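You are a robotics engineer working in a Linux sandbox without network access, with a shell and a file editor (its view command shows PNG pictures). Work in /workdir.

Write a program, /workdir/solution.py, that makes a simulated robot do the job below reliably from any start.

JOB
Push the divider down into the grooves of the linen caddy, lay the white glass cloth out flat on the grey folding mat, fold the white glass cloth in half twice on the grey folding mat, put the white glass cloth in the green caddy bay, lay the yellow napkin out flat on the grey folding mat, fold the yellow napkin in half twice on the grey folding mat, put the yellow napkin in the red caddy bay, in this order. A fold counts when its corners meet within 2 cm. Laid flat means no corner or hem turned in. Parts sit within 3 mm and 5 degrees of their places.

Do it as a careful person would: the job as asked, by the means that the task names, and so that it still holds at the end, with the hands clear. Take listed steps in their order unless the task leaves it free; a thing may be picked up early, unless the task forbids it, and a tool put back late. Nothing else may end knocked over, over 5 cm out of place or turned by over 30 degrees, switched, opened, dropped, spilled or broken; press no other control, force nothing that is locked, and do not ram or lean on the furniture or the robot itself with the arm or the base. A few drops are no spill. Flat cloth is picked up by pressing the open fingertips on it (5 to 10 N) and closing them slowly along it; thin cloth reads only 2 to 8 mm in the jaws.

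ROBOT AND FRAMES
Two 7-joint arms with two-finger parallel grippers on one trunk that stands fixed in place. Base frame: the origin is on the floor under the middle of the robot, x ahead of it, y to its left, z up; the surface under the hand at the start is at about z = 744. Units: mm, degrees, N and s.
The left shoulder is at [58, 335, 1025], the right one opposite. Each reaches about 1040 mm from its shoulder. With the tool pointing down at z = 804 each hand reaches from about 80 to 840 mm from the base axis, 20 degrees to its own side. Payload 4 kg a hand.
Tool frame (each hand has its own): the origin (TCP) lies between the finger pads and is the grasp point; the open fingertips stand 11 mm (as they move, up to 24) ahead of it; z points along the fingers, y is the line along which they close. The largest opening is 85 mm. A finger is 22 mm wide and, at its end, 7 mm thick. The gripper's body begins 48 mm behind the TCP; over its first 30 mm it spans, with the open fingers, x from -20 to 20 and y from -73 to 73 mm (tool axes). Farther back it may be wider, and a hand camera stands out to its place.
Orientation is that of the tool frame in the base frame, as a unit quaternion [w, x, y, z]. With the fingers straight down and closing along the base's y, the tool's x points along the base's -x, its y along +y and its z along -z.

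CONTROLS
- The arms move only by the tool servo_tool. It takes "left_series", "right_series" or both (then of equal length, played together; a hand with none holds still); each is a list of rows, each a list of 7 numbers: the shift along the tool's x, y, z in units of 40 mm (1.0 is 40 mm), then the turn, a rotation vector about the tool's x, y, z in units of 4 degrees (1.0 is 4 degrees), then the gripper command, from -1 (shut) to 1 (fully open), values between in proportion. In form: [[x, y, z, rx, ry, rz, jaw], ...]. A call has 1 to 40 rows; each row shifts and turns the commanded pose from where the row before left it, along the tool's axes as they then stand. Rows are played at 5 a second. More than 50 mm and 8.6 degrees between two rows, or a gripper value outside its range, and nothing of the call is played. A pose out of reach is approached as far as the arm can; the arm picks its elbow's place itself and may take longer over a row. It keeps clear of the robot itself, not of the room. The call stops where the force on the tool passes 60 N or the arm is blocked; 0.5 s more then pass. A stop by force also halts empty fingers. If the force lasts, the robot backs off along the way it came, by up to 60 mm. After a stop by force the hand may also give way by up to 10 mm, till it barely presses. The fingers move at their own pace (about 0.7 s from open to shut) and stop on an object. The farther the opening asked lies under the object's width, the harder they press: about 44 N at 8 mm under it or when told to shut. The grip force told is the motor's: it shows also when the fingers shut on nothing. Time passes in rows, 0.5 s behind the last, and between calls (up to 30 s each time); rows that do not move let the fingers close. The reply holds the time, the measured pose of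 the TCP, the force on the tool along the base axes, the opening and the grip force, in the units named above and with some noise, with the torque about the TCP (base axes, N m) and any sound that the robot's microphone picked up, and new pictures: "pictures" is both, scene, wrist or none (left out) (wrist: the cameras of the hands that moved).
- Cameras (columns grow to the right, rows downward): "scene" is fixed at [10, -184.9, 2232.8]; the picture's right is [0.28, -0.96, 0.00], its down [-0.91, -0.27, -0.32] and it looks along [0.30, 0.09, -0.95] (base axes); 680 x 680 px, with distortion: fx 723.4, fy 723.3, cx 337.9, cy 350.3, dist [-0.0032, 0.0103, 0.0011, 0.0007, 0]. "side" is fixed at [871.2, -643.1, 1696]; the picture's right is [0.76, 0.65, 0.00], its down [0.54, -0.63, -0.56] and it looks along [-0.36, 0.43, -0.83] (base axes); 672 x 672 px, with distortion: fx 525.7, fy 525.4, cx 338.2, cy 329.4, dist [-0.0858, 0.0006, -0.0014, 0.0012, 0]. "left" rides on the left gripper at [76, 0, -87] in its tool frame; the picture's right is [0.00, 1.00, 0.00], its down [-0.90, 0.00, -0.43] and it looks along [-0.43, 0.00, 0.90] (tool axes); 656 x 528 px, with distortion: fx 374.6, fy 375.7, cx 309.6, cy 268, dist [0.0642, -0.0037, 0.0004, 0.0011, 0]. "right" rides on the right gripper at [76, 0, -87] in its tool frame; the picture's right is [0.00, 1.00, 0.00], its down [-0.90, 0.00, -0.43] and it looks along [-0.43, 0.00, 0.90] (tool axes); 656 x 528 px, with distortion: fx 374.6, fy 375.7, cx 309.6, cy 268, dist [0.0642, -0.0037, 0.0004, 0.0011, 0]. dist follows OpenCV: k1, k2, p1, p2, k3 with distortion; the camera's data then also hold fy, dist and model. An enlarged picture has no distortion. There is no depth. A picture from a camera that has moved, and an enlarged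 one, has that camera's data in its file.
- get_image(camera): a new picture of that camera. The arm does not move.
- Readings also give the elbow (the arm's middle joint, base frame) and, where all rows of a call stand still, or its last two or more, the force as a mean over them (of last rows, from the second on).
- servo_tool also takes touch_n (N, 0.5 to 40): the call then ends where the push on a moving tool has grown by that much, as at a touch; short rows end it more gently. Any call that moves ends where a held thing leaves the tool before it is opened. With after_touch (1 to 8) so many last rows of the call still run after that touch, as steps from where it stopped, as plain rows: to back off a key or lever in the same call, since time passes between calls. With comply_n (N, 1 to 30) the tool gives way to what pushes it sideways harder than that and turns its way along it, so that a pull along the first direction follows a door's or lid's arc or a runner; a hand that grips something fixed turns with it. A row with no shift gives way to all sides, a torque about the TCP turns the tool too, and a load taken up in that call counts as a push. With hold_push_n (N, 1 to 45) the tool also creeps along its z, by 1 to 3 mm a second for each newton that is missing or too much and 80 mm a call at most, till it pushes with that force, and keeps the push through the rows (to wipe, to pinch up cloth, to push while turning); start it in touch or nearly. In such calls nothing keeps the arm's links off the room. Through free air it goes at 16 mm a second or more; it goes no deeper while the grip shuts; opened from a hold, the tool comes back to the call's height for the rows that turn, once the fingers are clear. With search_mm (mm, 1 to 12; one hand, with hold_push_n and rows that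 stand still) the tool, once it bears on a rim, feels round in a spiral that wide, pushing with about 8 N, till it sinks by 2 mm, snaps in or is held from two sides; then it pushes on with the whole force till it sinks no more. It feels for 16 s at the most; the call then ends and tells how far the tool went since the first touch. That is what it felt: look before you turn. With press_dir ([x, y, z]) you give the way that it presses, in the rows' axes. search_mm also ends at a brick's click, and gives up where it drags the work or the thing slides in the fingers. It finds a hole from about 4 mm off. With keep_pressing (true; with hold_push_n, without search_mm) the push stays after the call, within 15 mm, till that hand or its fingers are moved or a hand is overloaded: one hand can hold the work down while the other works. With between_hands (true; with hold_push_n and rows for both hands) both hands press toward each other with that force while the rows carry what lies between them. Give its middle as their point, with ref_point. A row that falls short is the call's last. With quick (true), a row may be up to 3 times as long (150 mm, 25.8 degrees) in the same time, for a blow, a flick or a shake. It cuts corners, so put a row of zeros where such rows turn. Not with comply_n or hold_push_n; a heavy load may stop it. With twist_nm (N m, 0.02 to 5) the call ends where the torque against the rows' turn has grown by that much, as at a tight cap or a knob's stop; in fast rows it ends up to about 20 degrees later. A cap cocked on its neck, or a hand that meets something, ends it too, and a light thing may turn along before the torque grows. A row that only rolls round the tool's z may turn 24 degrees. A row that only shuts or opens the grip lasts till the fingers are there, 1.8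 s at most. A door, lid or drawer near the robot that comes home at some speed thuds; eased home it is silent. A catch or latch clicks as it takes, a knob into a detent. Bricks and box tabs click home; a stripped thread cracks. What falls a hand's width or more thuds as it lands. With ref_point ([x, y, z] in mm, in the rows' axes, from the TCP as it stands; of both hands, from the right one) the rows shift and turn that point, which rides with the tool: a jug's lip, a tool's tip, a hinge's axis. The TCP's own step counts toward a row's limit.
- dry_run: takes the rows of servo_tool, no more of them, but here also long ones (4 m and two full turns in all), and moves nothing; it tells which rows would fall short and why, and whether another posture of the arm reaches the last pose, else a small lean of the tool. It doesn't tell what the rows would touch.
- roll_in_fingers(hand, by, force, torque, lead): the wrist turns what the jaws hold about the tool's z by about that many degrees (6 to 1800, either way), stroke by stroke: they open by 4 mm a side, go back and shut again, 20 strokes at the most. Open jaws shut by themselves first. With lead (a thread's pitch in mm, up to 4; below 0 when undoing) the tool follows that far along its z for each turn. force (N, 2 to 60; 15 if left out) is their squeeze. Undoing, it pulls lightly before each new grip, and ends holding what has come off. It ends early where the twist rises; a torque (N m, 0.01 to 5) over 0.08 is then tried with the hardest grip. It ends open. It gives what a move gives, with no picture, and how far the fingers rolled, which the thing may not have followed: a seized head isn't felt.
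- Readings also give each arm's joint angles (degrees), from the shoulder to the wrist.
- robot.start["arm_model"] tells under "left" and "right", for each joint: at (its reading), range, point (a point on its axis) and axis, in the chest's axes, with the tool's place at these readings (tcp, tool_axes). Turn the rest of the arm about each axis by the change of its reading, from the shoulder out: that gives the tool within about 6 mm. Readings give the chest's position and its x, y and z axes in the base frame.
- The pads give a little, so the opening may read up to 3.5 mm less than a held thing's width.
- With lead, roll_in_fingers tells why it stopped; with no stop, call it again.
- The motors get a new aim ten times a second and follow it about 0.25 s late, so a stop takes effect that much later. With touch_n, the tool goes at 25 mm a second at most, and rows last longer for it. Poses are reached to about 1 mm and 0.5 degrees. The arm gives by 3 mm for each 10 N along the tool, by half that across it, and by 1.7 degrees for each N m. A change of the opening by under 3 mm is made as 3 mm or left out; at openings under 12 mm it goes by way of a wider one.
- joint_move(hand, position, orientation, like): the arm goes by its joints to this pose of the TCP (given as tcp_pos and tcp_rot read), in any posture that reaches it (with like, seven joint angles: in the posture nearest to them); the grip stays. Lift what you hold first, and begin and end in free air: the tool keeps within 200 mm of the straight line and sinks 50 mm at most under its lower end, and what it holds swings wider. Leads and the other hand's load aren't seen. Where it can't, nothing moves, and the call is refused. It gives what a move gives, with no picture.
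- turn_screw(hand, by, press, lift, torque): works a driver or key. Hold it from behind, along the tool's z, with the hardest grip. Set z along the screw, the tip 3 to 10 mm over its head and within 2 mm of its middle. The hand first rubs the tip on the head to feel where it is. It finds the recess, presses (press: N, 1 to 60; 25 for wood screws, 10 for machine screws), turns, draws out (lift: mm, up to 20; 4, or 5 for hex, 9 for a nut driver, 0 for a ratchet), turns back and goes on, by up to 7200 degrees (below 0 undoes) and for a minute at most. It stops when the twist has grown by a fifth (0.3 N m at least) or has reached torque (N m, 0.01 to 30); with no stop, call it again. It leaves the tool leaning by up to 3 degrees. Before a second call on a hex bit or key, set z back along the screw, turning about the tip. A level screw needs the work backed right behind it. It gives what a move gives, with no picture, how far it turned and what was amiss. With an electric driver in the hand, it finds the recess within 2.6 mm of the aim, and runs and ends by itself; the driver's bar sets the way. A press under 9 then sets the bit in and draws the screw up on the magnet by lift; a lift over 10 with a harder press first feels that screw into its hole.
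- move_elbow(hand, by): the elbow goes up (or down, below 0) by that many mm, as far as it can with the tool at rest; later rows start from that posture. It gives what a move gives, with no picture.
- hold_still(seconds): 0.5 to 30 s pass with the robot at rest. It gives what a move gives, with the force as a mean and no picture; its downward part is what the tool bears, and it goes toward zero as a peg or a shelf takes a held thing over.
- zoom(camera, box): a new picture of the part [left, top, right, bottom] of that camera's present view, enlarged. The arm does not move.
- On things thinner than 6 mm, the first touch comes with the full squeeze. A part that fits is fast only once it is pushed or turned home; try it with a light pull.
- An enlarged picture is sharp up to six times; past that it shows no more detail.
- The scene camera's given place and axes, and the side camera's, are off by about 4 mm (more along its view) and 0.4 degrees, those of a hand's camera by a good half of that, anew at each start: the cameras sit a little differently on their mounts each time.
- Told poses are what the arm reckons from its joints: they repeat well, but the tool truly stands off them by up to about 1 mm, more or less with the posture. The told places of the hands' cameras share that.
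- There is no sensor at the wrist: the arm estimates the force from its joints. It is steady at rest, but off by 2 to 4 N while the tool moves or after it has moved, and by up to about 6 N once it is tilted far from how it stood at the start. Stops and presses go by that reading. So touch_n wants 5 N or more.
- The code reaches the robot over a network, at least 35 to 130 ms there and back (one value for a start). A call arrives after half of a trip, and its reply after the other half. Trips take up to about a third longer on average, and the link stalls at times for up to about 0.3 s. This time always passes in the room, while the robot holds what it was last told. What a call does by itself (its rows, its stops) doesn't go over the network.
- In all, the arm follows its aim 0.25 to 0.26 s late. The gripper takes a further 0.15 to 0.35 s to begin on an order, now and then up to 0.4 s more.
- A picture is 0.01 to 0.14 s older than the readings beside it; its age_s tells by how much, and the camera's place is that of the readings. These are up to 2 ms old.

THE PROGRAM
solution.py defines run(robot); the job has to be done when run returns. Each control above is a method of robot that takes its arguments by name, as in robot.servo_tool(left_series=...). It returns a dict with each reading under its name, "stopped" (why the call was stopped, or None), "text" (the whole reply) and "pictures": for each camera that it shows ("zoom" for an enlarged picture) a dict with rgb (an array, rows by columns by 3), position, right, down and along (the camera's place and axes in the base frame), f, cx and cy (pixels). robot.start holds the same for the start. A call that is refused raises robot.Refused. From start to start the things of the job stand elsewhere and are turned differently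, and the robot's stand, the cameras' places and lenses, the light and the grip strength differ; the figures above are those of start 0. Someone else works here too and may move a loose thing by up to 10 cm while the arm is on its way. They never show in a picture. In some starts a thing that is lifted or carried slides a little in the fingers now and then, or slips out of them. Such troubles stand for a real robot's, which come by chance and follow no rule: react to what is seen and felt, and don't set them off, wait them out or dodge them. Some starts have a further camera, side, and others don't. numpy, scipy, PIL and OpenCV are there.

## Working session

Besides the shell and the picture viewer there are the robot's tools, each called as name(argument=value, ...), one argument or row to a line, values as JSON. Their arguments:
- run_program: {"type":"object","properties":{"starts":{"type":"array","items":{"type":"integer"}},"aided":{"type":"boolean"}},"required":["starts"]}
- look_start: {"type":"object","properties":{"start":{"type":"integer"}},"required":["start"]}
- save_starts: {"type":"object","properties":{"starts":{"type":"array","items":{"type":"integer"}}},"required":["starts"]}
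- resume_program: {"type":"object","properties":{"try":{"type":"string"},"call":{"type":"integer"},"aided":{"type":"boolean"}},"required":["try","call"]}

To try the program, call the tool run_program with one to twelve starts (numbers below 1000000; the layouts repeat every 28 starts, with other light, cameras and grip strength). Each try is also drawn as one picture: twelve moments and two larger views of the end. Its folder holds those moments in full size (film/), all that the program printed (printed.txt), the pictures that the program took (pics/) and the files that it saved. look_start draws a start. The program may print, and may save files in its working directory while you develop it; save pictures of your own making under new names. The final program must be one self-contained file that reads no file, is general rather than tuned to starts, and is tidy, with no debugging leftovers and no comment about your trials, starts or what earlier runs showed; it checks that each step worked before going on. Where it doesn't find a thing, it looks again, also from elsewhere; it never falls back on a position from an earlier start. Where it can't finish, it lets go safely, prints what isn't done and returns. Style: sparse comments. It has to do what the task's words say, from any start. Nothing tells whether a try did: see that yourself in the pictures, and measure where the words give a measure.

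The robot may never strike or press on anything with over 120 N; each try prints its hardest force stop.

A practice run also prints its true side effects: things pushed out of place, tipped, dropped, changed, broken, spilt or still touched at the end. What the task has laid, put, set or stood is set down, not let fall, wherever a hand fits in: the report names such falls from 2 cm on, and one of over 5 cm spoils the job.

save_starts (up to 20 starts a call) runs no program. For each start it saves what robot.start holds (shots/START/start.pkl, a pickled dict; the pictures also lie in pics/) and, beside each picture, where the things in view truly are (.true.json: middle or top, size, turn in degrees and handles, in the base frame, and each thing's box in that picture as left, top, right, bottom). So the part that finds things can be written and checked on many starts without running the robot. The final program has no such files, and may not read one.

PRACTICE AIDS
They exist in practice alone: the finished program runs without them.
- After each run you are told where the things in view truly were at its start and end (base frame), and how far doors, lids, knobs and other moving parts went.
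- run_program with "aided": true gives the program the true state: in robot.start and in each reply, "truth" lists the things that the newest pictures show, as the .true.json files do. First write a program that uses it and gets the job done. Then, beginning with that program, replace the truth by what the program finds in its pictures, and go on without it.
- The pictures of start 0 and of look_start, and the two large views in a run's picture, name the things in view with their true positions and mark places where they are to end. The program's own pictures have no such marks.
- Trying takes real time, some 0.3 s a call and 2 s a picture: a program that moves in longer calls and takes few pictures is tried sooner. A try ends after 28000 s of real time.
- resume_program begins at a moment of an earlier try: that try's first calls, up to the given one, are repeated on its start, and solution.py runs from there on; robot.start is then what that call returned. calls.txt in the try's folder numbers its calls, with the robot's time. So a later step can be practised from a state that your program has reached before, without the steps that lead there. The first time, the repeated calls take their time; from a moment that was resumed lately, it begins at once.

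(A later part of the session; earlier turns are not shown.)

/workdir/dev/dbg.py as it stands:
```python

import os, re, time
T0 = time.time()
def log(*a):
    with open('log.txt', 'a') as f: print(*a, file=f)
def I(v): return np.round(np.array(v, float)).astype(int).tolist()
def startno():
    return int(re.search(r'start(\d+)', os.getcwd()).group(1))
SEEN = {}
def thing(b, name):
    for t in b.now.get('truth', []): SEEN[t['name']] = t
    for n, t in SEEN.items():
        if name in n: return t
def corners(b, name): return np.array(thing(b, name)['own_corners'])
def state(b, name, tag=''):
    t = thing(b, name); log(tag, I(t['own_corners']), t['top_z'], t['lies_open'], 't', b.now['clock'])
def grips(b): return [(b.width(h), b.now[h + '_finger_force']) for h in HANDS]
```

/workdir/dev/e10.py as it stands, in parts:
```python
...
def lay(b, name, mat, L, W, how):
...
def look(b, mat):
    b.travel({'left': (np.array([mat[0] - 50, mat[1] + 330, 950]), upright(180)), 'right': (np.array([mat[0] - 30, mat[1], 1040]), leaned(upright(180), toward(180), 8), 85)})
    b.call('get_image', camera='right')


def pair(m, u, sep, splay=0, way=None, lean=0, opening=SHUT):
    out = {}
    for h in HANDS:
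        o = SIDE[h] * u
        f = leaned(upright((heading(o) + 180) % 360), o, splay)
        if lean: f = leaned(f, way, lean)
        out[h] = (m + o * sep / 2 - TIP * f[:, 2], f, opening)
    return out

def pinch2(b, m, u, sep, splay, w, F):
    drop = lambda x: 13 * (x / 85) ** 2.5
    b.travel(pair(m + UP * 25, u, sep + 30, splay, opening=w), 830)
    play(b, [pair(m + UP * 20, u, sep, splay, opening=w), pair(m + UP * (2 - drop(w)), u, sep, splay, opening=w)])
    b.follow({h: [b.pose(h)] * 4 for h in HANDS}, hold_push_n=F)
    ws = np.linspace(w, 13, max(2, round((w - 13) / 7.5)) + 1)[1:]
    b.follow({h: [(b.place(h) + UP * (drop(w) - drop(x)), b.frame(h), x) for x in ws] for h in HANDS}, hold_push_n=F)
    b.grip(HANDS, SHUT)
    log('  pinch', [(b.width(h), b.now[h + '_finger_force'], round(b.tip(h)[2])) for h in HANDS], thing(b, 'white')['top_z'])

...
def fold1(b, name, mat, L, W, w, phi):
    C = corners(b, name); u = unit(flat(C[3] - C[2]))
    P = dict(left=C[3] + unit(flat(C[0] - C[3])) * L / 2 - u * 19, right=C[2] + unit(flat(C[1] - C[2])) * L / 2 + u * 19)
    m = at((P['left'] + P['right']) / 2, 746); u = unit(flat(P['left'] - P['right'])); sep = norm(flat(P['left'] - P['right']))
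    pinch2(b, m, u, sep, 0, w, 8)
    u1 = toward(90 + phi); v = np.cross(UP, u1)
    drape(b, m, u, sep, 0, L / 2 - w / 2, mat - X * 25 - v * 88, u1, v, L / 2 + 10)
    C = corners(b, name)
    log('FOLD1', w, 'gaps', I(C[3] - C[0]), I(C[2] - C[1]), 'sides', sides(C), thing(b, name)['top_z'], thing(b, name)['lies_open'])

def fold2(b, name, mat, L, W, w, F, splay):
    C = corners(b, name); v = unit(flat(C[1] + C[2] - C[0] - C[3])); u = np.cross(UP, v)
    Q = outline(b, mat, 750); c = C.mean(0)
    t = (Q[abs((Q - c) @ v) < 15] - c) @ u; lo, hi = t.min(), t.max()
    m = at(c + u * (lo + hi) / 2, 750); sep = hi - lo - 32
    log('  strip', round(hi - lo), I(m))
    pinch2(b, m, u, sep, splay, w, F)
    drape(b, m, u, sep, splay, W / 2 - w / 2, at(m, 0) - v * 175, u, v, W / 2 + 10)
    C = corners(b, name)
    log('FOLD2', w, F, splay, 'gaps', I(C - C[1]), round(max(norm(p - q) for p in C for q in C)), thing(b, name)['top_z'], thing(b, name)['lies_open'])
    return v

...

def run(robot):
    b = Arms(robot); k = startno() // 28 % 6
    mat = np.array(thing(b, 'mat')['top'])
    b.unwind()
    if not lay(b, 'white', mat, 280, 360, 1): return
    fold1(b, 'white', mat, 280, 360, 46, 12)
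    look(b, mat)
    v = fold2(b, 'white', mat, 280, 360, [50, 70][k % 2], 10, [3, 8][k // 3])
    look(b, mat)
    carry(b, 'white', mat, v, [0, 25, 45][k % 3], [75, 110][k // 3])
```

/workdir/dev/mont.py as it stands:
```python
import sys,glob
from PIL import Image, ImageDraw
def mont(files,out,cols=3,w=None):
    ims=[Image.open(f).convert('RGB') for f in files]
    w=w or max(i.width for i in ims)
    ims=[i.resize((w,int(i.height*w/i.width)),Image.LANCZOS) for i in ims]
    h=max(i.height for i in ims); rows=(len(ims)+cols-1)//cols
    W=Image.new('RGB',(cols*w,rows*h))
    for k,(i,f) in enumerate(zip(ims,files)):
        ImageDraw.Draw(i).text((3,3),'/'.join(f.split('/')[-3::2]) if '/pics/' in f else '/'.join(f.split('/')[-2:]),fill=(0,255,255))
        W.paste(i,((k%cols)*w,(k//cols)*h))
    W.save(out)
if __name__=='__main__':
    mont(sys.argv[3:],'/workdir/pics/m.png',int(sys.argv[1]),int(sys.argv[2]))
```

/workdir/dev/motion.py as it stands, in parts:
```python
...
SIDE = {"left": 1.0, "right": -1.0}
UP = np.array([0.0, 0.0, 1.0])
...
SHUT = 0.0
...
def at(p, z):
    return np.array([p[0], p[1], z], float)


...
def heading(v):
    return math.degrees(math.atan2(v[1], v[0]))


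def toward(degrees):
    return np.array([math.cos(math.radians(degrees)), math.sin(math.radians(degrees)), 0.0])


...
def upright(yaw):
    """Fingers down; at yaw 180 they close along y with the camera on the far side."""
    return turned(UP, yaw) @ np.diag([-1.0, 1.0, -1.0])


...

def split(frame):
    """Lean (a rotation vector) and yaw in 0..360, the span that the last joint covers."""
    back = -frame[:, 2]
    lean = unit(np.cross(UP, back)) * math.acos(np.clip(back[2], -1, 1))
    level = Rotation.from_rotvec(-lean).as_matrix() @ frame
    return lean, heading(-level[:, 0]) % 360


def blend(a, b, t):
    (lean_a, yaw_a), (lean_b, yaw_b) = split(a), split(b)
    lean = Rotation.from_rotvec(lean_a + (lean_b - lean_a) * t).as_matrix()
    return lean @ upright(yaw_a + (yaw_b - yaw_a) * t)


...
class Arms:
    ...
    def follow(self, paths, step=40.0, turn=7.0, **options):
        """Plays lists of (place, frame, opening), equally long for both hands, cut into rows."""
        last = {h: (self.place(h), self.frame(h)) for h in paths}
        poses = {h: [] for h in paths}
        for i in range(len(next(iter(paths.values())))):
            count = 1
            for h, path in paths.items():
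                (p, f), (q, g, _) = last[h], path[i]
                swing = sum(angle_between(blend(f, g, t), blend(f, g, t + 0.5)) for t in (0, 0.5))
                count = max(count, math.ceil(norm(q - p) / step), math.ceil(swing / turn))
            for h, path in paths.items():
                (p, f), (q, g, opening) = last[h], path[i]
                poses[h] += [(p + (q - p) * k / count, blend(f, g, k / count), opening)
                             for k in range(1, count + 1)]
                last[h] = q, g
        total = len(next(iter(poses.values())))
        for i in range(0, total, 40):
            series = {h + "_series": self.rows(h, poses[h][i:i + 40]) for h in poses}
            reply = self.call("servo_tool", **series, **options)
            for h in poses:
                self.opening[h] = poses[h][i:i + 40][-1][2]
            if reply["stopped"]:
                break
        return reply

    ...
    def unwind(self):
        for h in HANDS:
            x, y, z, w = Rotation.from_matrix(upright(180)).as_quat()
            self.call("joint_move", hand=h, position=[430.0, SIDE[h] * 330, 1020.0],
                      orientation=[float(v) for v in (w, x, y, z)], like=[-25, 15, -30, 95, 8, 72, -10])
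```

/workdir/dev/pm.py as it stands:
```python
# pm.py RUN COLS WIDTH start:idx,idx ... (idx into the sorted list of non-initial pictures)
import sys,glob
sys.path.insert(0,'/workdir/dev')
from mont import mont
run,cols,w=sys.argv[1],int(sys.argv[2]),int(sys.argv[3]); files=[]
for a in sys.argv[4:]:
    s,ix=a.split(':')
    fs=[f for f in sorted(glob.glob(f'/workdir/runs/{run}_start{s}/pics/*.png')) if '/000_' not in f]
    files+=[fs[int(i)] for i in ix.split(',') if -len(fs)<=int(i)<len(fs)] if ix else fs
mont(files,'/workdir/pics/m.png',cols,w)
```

View /workdir/pics/m.png

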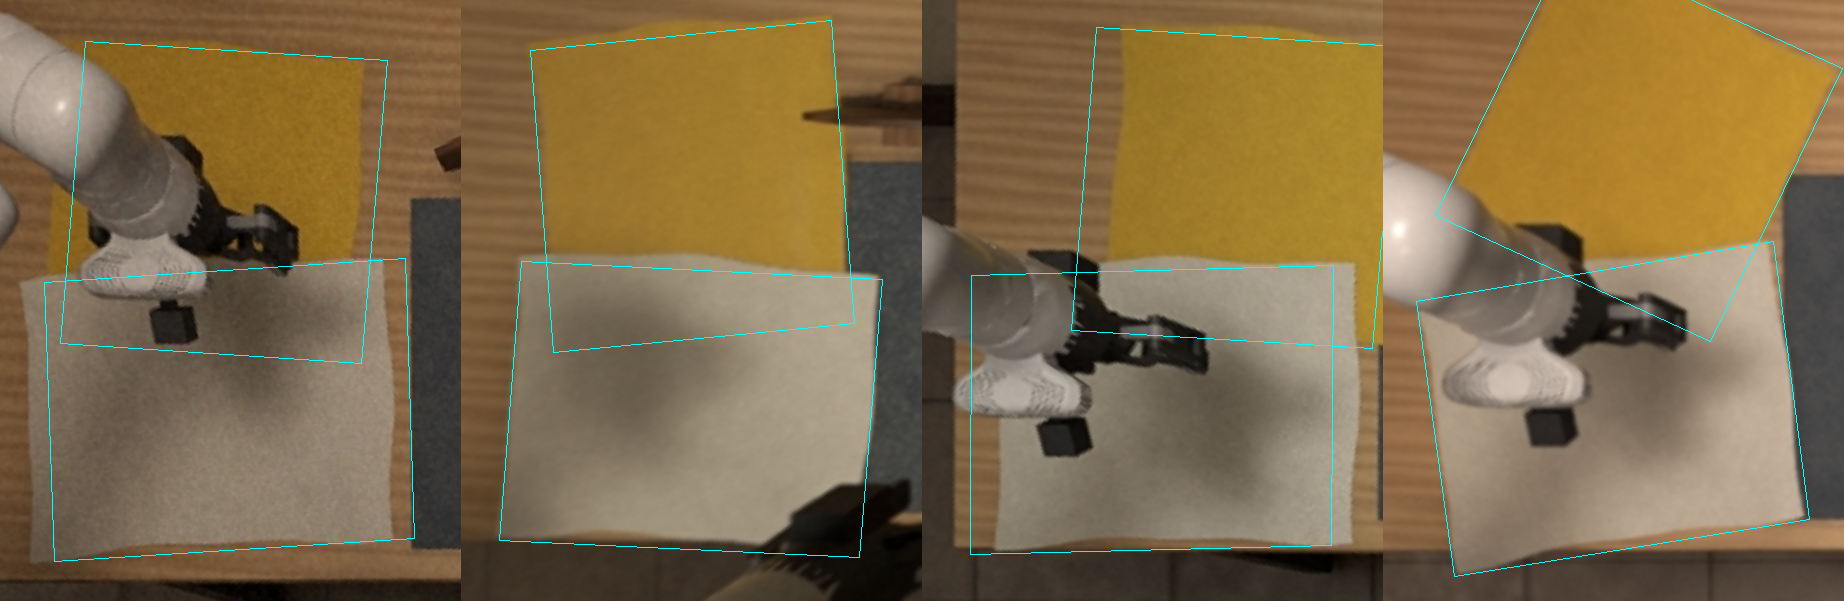

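```bash
cd /workdir
python - <<'EOF'
s=open('dev/motion.py').read()
s=s.replace('''def split(frame):
    """Lean (a rotation vector) and yaw in 0..360, the span that the last joint covers."""''','''def split(frame, h):
    """Lean (a rotation vector) and yaw, in the span that this arm's last joint covers."""''')
s=s.replace('''    return lean, heading(-level[:, 0]) % 360
''','''    seam = SIDE[h] * 40
    return lean, (heading(-level[:, 0]) - seam) % 360 + seam
''')
s=s.replace('''def blend(a, b, t):
    (lean_a, yaw_a), (lean_b, yaw_b) = split(a), split(b)''','''def blend(a, b, t, h):
    (lean_a, yaw_a), (lean_b, yaw_b) = split(a, h), split(b, h)''')
s=s.replace("blend(f, g, t), blend(f, g, t + 0.5))","blend(f, g, t, h), blend(f, g, t + 0.5, h))").replace("blend(f, g, k / count)","blend(f, g, k / count, h)")
open('dev/motion.py','w').write(s)

s=open('dev/e10.py').read()
s=s.replace("def pair(m, u, sep, splay=0, way=None, lean=0, opening=SHUT):","def pair(m, u, sep, splay=0, way=None, lean=0, opening=SHUT, twist=0):")
s=s.replace("upright((heading(o) + 180) % 360), o, splay)","upright(heading(o) + 180 + twist), o, splay)")
s=s.replace("def pinch2(b, m, u, sep, splay, w, F):","def pinch2(b, m, u, sep, splay, w, F, twist=0):").replace("opening=w)","opening=w, twist=twist)")
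s=s.replace("""    u1 = toward(90 + phi); v = np.cross(UP, u1)
""","""    u1 = toward(90 + phi); v = np.cross(u1, UP)
""")
s=s.replace("mat - X * 25 - v * 88","mat - X * 15 - v * 88")
s=s.replace("def fold2(b, name, mat, L, W, w, F, splay):","def fold2(b, name, mat, L, W, w, F, splay, inset, twist):")
s=s.replace("""    m = at(c + u * (lo + hi) / 2, 750); sep = hi - lo - 32
""","""    log('  edge beyond corners', round(-lo))
    lo += inset; hi -= 16
    m = at(c + u * (lo + hi) / 2, 750); sep = hi - lo
""")
s=s.replace("    pinch2(b, m, u, sep, splay, w, F)\n","    pinch2(b, m, u, sep, splay, w, F, twist)\n")
s=s.replace("at(m, 0) - v * 175","at(m, 0) - v * 140")
s=s.replace("log('FOLD2', w, F, splay, 'gaps', I(C - C[1])","log('FOLD2', w, F, splay, inset, twist, 'gaps(a,b,z)', I((C - C.mean(0)) @ np.array([-v, -u, UP]).T)")
s=s[:s.index('def run(')]+'''def run(robot):
    b = Arms(robot); k = startno() // 28 % 6
    mat = np.array(thing(b, 'mat')['top'])
    b.unwind()
    if not lay(b, 'white', mat, 280, 360, 1): return
    fold1(b, 'white', mat, 280, 360, 46, 18)
    look(b, mat)
    v = fold2(b, 'white', mat, 280, 360, 48, 10, 4, [13, 23, 34][k % 3], [0, -14][k // 3])
    look(b, mat)
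'''
open('dev/e11.py','w').write(s)
EOF
cat dev/motion.py dev/view.py dev/dbg.py dev/e11.py > solution.py && python -c "import solution"
```

```text
(no output)
```

run_program(
  starts=[11,39,67,95,123,151],
  aided=true,
)

```text
start 11: the program ran to its end; ended at 118 s after 40 calls; force stops 0; side effects: none; picture: runs/015_start11/film.png
truly, at the start (base frame, mm): linen caddy middle [528.0, -486.0, 761.0], turned -80.0 degrees; divider middle [715.0, -19.0, 781.0], turned -75.0 degrees; white glass cloth middle [453.0, 321.0, 741.0], its own corners [[297.0, 499.0, 741.0], [320.0, 139.0, 741.0], [600.0, 148.0, 741.0], [576.0, 509.0, 741.0]], 100% lying open; grey folding mat top [485.0, -95.0, 744.0], turned -90.0 degrees; green caddy bay top [429.0, -503.0, 747.0], turned -80.0 degrees; yellow napkin middle [661.0, 326.0, 740.0], its own corners [[515.0, 493.0, 741.0], [495.0, 192.0, 741.0], [798.0, 166.0, 741.0], [817.0, 468.0, 742.0]], 100% lying open; red caddy bay top [626.0, -469.0, 747.0], turned -80.0 degrees; slotted rest middle [715.0, -19.0, 752.0], turned -75.0 degrees
truly, at the end (base frame, mm): linen caddy middle [528.0, -486.0, 761.0], turned -80.0 degrees; divider middle [715.0, -19.0, 781.0], turned -75.0 degrees; white glass cloth middle [453.0, -64.0, 750.0], its own corners [[362.0, -2.0, 745.0], [370.0, -16.0, 745.0], [368.0, 10.0, 745.0], [378.0, 6.0, 747.0]], 27% lying open; grey folding mat top [485.0, -95.0, 744.0], turned -90.0 degrees; green caddy bay top [429.0, -503.0, 747.0], turned -80.0 degrees; yellow napkin middle [661.0, 326.0, 740.0], its own corners [[515.0, 493.0, 741.0], [495.0, 191.0, 741.0], [798.0, 166.0, 741.0], [817.0, 468.0, 742.0]], 100% lying open; red caddy bay top [626.0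, -469.0, 747.0], turned -80.0 degrees; slotted rest middle [715.0, -19.0, 752.0], turned -75.0 degrees

start 39: the program ran to its end; ended at 118 s after 40 calls; force stops 0; side effects: none; picture: runs/015_start39/film.png
truly, at the start (base frame, mm): linen caddy middle [528.0, -486.0, 761.0], turned -80.0 degrees; divider middle [715.0, -19.0, 781.0], turned -75.0 degrees; white glass cloth middle [453.0, 321.0, 741.0], its own corners [[297.0, 499.0, 741.0], [320.0, 139.0, 741.0], [600.0, 148.0, 741.0], [576.0, 509.0, 741.0]], 100% lying open; grey folding mat top [485.0, -95.0, 744.0], turned -90.0 degrees; green caddy bay top [429.0, -503.0, 747.0], turned -80.0 degrees; yellow napkin middle [661.0, 326.0, 740.0], its own corners [[515.0, 493.0, 741.0], [495.0, 192.0, 741.0], [798.0, 166.0, 741.0], [817.0, 468.0, 742.0]], 100% lying open; red caddy bay top [626.0, -469.0, 747.0], turned -80.0 degrees; slotted rest middle [715.0, -19.0, 752.0], turned -75.0 degrees
truly, at the end (base frame, mm): linen caddy middle [528.0, -486.0, 761.0], turned -80.0 degrees; divider middle [715.0, -19.0, 781.0], turned -75.0 degrees; white glass cloth middle [475.0, -39.0, 755.0], its own corners [[381.0, 6.0, 747.0], [382.0, -27.0, 755.0], [441.0, 15.0, 745.0], [463.0, 59.0, 747.0]], 29% lying open; grey folding mat top [485.0, -95.0, 744.0], turned -90.0 degrees; green caddy bay top [429.0, -503.0, 747.0], turned -80.0 degrees; yellow napkin middle [660.0, 326.0, 740.0], its own corners [[515.0, 493.0, 741.0], [495.0, 191.0, 741.0], [798.0, 166.0, 741.0], [817.0, 468.0, 742.0]], 100% lying open; red caddy bay top [626.0, -469.0, 747.0], turned -80.0 degrees; slotted rest middle [715.0, -19.0, 752.0], turned -75.0 degrees

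start 67: the program ran to its end; ended at 116 s after 40 calls; force stops 0; side effects: none; picture: runs/015_start67/film.png
truly, at the start (base frame, mm): linen caddy middle [528.0, -486.0, 761.0], turned -80.0 degrees; divider middle [715.0, -19.0, 781.0], turned -75.0 degrees; white glass cloth middle [453.0, 321.0, 741.0], its own corners [[297.0, 499.0, 741.0], [320.0, 139.0, 741.0], [600.0, 148.0, 741.0], [576.0, 509.0, 741.0]], 100% lying open; grey folding mat top [485.0, -95.0, 744.0], turned -90.0 degrees; green caddy bay top [429.0, -503.0, 747.0], turned -80.0 degrees; yellow napkin middle [661.0, 326.0, 740.0], its own corners [[515.0, 493.0, 741.0], [495.0, 192.0, 741.0], [798.0, 166.0, 741.0], [817.0, 468.0, 742.0]], 100% lying open; red caddy bay top [626.0, -469.0, 747.0], turned -80.0 degrees; slotted rest middle [715.0, -19.0, 752.0], turned -75.0 degrees
truly, at the end (base frame, mm): linen caddy middle [528.0, -486.0, 761.0], turned -80.0 degrees; divider middle [715.0, -19.0, 781.0], turned -75.0 degrees; white glass cloth middle [474.0, -40.0, 754.0], its own corners [[356.0, -4.0, 745.0], [376.0, -6.0, 745.0], [431.0, 49.0, 746.0], [475.0, 69.0, 750.0]], 31% lying open; grey folding mat top [485.0, -95.0, 744.0], turned -90.0 degrees; green caddy bay top [429.0, -503.0, 747.0], turned -80.0 degrees; yellow napkin middle [661.0, 326.0, 740.0], its own corners [[515.0, 493.0, 741.0], [495.0, 192.0, 741.0], [798.0, 166.0, 741.0], [817.0, 468.0, 742.0]], 100% lying open; red caddy bay top [626.0, -469.0, 747.0], turned -80.0 degrees; slotted rest middle [715.0, -19.0, 752.0], turned -75.0 degrees

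start 95: the program ran to its end; ended at 116 s after 40 calls; force stops 0; side effects: none; picture: runs/015_start95/film.png
truly, at the start (base frame, mm): linen caddy middle [528.0, -486.0, 761.0], turned -80.0 degrees; divider middle [715.0, -19.0, 781.0], turned -75.0 degrees; white glass cloth middle [453.0, 321.0, 741.0], its own corners [[297.0, 499.0, 741.0], [320.0, 139.0, 741.0], [600.0, 148.0, 741.0], [576.0, 509.0, 741.0]], 100% lying open; grey folding mat top [485.0, -95.0, 744.0], turned -90.0 degrees; green caddy bay top [429.0, -503.0, 747.0], turned -80.0 degrees; yellow napkin middle [661.0, 326.0, 740.0], its own corners [[515.0, 493.0, 741.0], [495.0, 192.0, 741.0], [798.0, 166.0, 741.0], [817.0, 468.0, 742.0]], 100% lying open; red caddy bay top [626.0, -469.0, 747.0], turned -80.0 degrees; slotted rest middle [715.0, -19.0, 752.0], turned -75.0 degrees
truly, at the end (base frame, mm): linen caddy middle [528.0, -486.0, 761.0], turned -80.0 degrees; divider middle [715.0, -19.0, 781.0], turned -75.0 degrees; white glass cloth middle [485.0, -81.0, 751.0], its own corners [[424.0, -19.0, 749.0], [444.0, -1.0, 745.0], [423.0, 13.0, 745.0], [406.0, 9.0, 745.0]], 31% lying open; grey folding mat top [485.0, -95.0, 744.0], turned -90.0 degrees; green caddy bay top [429.0, -503.0, 747.0], turned -80.0 degrees; yellow napkin middle [661.0, 326.0, 740.0], its own corners [[515.0, 493.0, 741.0], [495.0, 191.0, 741.0], [798.0, 166.0, 741.0], [817.0, 468.0, 742.0]], 100% lying open; red caddy bay top [626.0, -469.0, 747.0], turned -80.0 degrees; slotted rest middle [715.0, -19.0, 752.0], turned -75.0 degrees

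start 123: the program ran to its end; ended at 116 s after 40 calls; force stops 0; side effects: none; picture: runs/015_start123/film.png
truly, at the start (base frame, mm): linen caddy middle [528.0, -486.0, 761.0], turned -80.0 degrees; divider middle [715.0, -19.0, 781.0], turned -75.0 degrees; white glass cloth middle [453.0, 321.0, 741.0], its own corners [[297.0, 499.0, 741.0], [320.0, 139.0, 741.0], [600.0, 148.0, 741.0], [576.0, 509.0, 741.0]], 100% lying open; grey folding mat top [485.0, -95.0, 744.0], turned -90.0 degrees; green caddy bay top [429.0, -503.0, 747.0], turned -80.0 degrees; yellow napkin middle [661.0, 326.0, 740.0], its own corners [[515.0, 493.0, 741.0], [495.0, 192.0, 741.0], [798.0, 166.0, 741.0], [817.0, 468.0, 742.0]], 100% lying open; red caddy bay top [626.0, -469.0, 747.0], turned -80.0 degrees; leaflet middle [864.0, -378.0, 873.0], turned -91.0 degrees; slotted rest middle [715.0, -19.0, 752.0], turned -75.0 degrees
truly, at the end (base frame, mm): linen caddy middle [528.0, -486.0, 761.0], turned -80.0 degrees; divider middle [715.0, -19.0, 781.0], turned -75.0 degrees; white glass cloth middle [483.0, -80.0, 752.0], its own corners [[445.0, -18.0, 750.0], [429.0, -6.0, 745.0], [434.0, 16.0, 747.0], [403.0, 7.0, 745.0]], 30% lying open; grey folding mat top [485.0, -95.0, 744.0], turned -90.0 degrees; green caddy bay top [429.0, -503.0, 747.0], turned -80.0 degrees; yellow napkin middle [661.0, 326.0, 740.0], its own corners [[515.0, 493.0, 741.0], [495.0, 191.0, 741.0], [798.0, 166.0, 741.0], [817.0, 468.0, 742.0]], 100% lying open; red caddy bay top [626.0, -469.0, 747.0], turned -80.0 degrees; slotted rest middle [715.0, -19.0, 752.0], turned -75.0 degrees

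start 151: the program ran to its end; ended at 117 s after 40 calls; force stops 0; side effects: none; picture: runs/015_start151/film.png
truly, at the start (base frame, mm): linen caddy middle [528.0, -486.0, 761.0], turned -80.0 degrees; divider middle [715.0, -19.0, 781.0], turned -75.0 degrees; white glass cloth middle [453.0, 321.0, 741.0], its own corners [[297.0, 499.0, 741.0], [320.0, 139.0, 741.0], [600.0, 148.0, 741.0], [576.0, 509.0, 741.0]], 100% lying open; grey folding mat top [485.0, -95.0, 744.0], turned -90.0 degrees; green caddy bay top [429.0, -503.0, 747.0], turned -80.0 degrees; yellow napkin middle [661.0, 326.0, 740.0], its own corners [[515.0, 493.0, 741.0], [495.0, 192.0, 741.0], [798.0, 166.0, 741.0], [817.0, 468.0, 742.0]], 100% lying open; red caddy bay top [626.0, -469.0, 747.0], turned -80.0 degrees; slotted rest middle [715.0, -19.0, 752.0], turned -75.0 degrees; leaflet middle [864.0, -378.0, 873.0], turned -91.0 degrees
truly, at the end (base frame, mm): linen caddy middle [528.0, -486.0, 761.0], turned -80.0 degrees; divider middle [715.0, -19.0, 781.0], turned -75.0 degrees; white glass cloth middle [481.0, -37.0, 752.0], its own corners [[362.0, 7.0, 745.0], [385.0, 9.0, 745.0], [508.0, 85.0, 745.0], [421.0, 57.0, 765.0]], 37% lying open; grey folding mat top [485.0, -95.0, 744.0], turned -90.0 degrees; green caddy bay top [429.0, -503.0, 747.0], turned -80.0 degrees; yellow napkin middle [660.0, 326.0, 740.0], its own corners [[515.0, 493.0, 741.0], [495.0, 191.0, 741.0], [798.0, 166.0, 741.0], [817.0, 468.0, 742.0]], 100% lying open; red caddy bay top [626.0, -469.0, 747.0], turned -80.0 degrees; slotted rest middle [715.0, -19.0, 752.0], turned -75.0 degrees
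```

```bash
cd /workdir && for s in 11 39 67 95 123 151; do echo "== $s"; grep -E "pinch|FOLD|edge|strip" runs/015_start$s/log.txt | tail -n +3; done; python dev/pm.py 015 6 320 11: 39: 67: 95: 123: 151:
```

```text
== 11
FOLD1 46 gaps [6, -6, -2] [7, -12, -2] sides [354, 14, 360, 9] 761.0 0.53
  edge beyond corners 14
  strip 110 [456, -95, 750]
  pinch [(4.3, 26.8, 746), (4.3, 8.6, 747)] 776.0
FOLD2 48 10 4 13 0 gaps(a,b,z) [[1, 8, 0], [-15, 4, 0], [10, -2, 0], [4, -10, 2]] 26 775.0 0.27
== 39
FOLD1 46 gaps [5, -4, -2] [-1, -24, -14] sides [344, 28, 361, 7] 767.0 0.53
  edge beyond corners 13
  strip 101 [466, -97, 750]
  pinch [(1.9, 23.0, 746), (4.6, 4.9, 747)] 774.0
FOLD2 48 10 4 23 0 gaps(a,b,z) [[4, 36, -2], [-27, 46, 6], [-6, -24, -4], [29, -58, -2]] 118 780.0 0.29
== 67
FOLD1 46 gaps [5, -7, -1] [7, -15, -8] sides [351, 18, 359, 9] 760.0 0.54
  edge beyond corners 9
  strip 87 [472, -95, 750]
  pinch [(2.8, 6.2, 746), (5.3, 5.2, 747)] 766.0
FOLD2 48 10 4 34 0 gaps(a,b,z) [[-14, 60, -2], [-22, 42, -2], [15, -27, 0], [21, -75, 4]] 140 788.0 0.31
== 95
FOLD1 46 gaps [0, -11, 0] [8, -12, -2] sides [357, 15, 359, 11] 762.0 0.54
  edge beyond corners 12
  strip 110 [466, -92, 750]
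  pinch [(6.5, 9.4, 746), (4.3, 6.8, 746)] 768.0
FOLD2 48 10 4 13 -14 gaps(a,b,z) [[-19, 5, 3], [-6, -19, -1], [12, -2, -1], [13, 16, -1]] 39 787.0 0.31
== 123
FOLD1 46 gaps [1, -10, -1] [6, -12, -2] sides [356, 14, 359, 10] 762.0 0.54
  edge beyond corners 15
  strip 100 [467, -90, 750]
  pinch [(6.8, 10.1, 747), (3.2, 26.7, 747)] 767.0
FOLD2 48 10 4 23 -14 gaps(a,b,z) [[-22, -12, 3], [-6, 0, -2], [14, -10, 0], [13, 22, -2]] 49 785.0 0.3
== 151
FOLD1 46 gaps [8, -5, -2] [6, -12, -6] sides [355, 15, 361, 10] 760.0 0.54
  edge beyond corners 13
  strip 90 [467, -95, 750]
  pinch [(2.4, 22.0, 746), (3.2, 5.8, 747)] 764.0
FOLD2 48 10 4 34 -14 gaps(a,b,z) [[-13, 64, -5], [-18, 42, -5], [15, -99, -5], [16, -7, 15]] 166 783.0 0.37
```

View /workdir/pics/m.png

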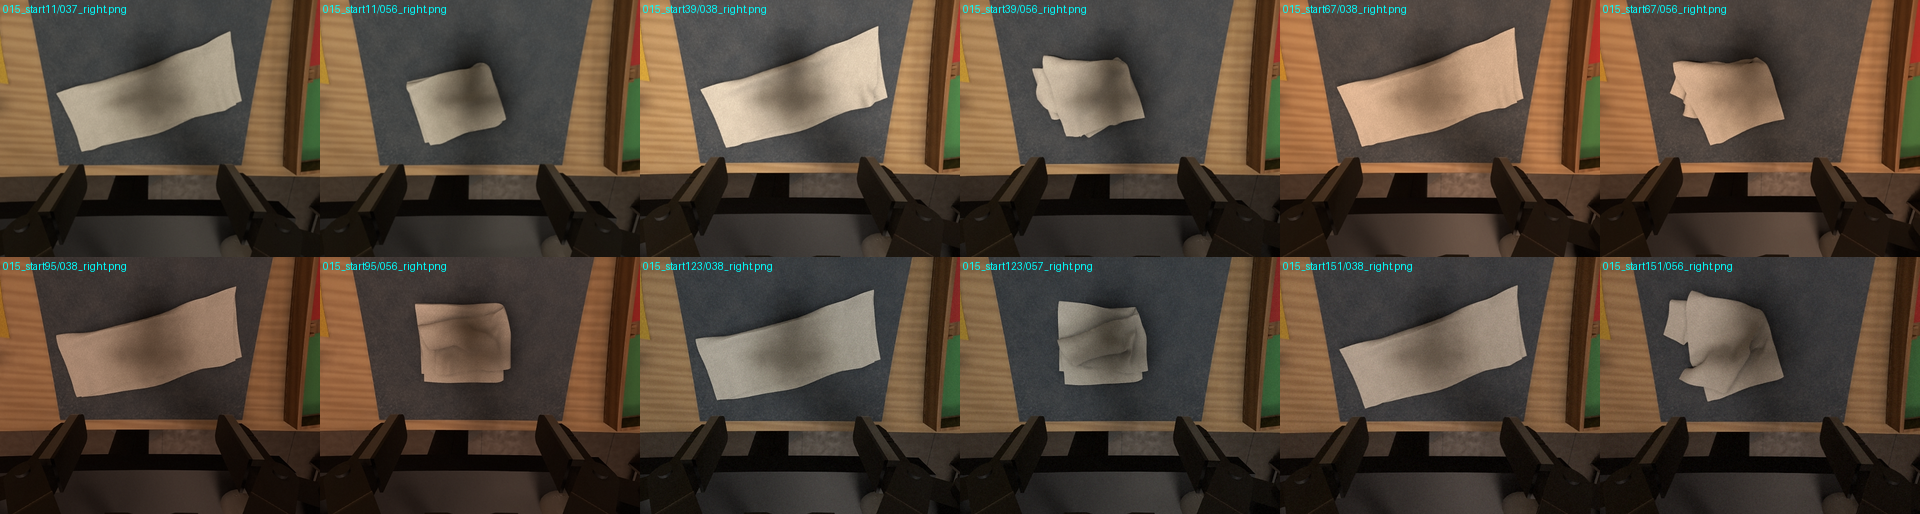

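```bash
cd /workdir; ls; ls dev; nproc; free -g
```

```text
dev
pics
runs
shots
solution.py
start0
base0.py
dbg.py
e1.py
e10.py
e11.py
e2.py
e3.py
e4.py
e5.py
e6.py
e7.py
e8.py
e9.py
mont.py
motion.py
pics.py
pm.py
reach.py
truth.py
view.py
2
               total        used        free      shared  buff/cache   available
Mem:               3           0           3           0           0           3
Swap:              0           0           0
```

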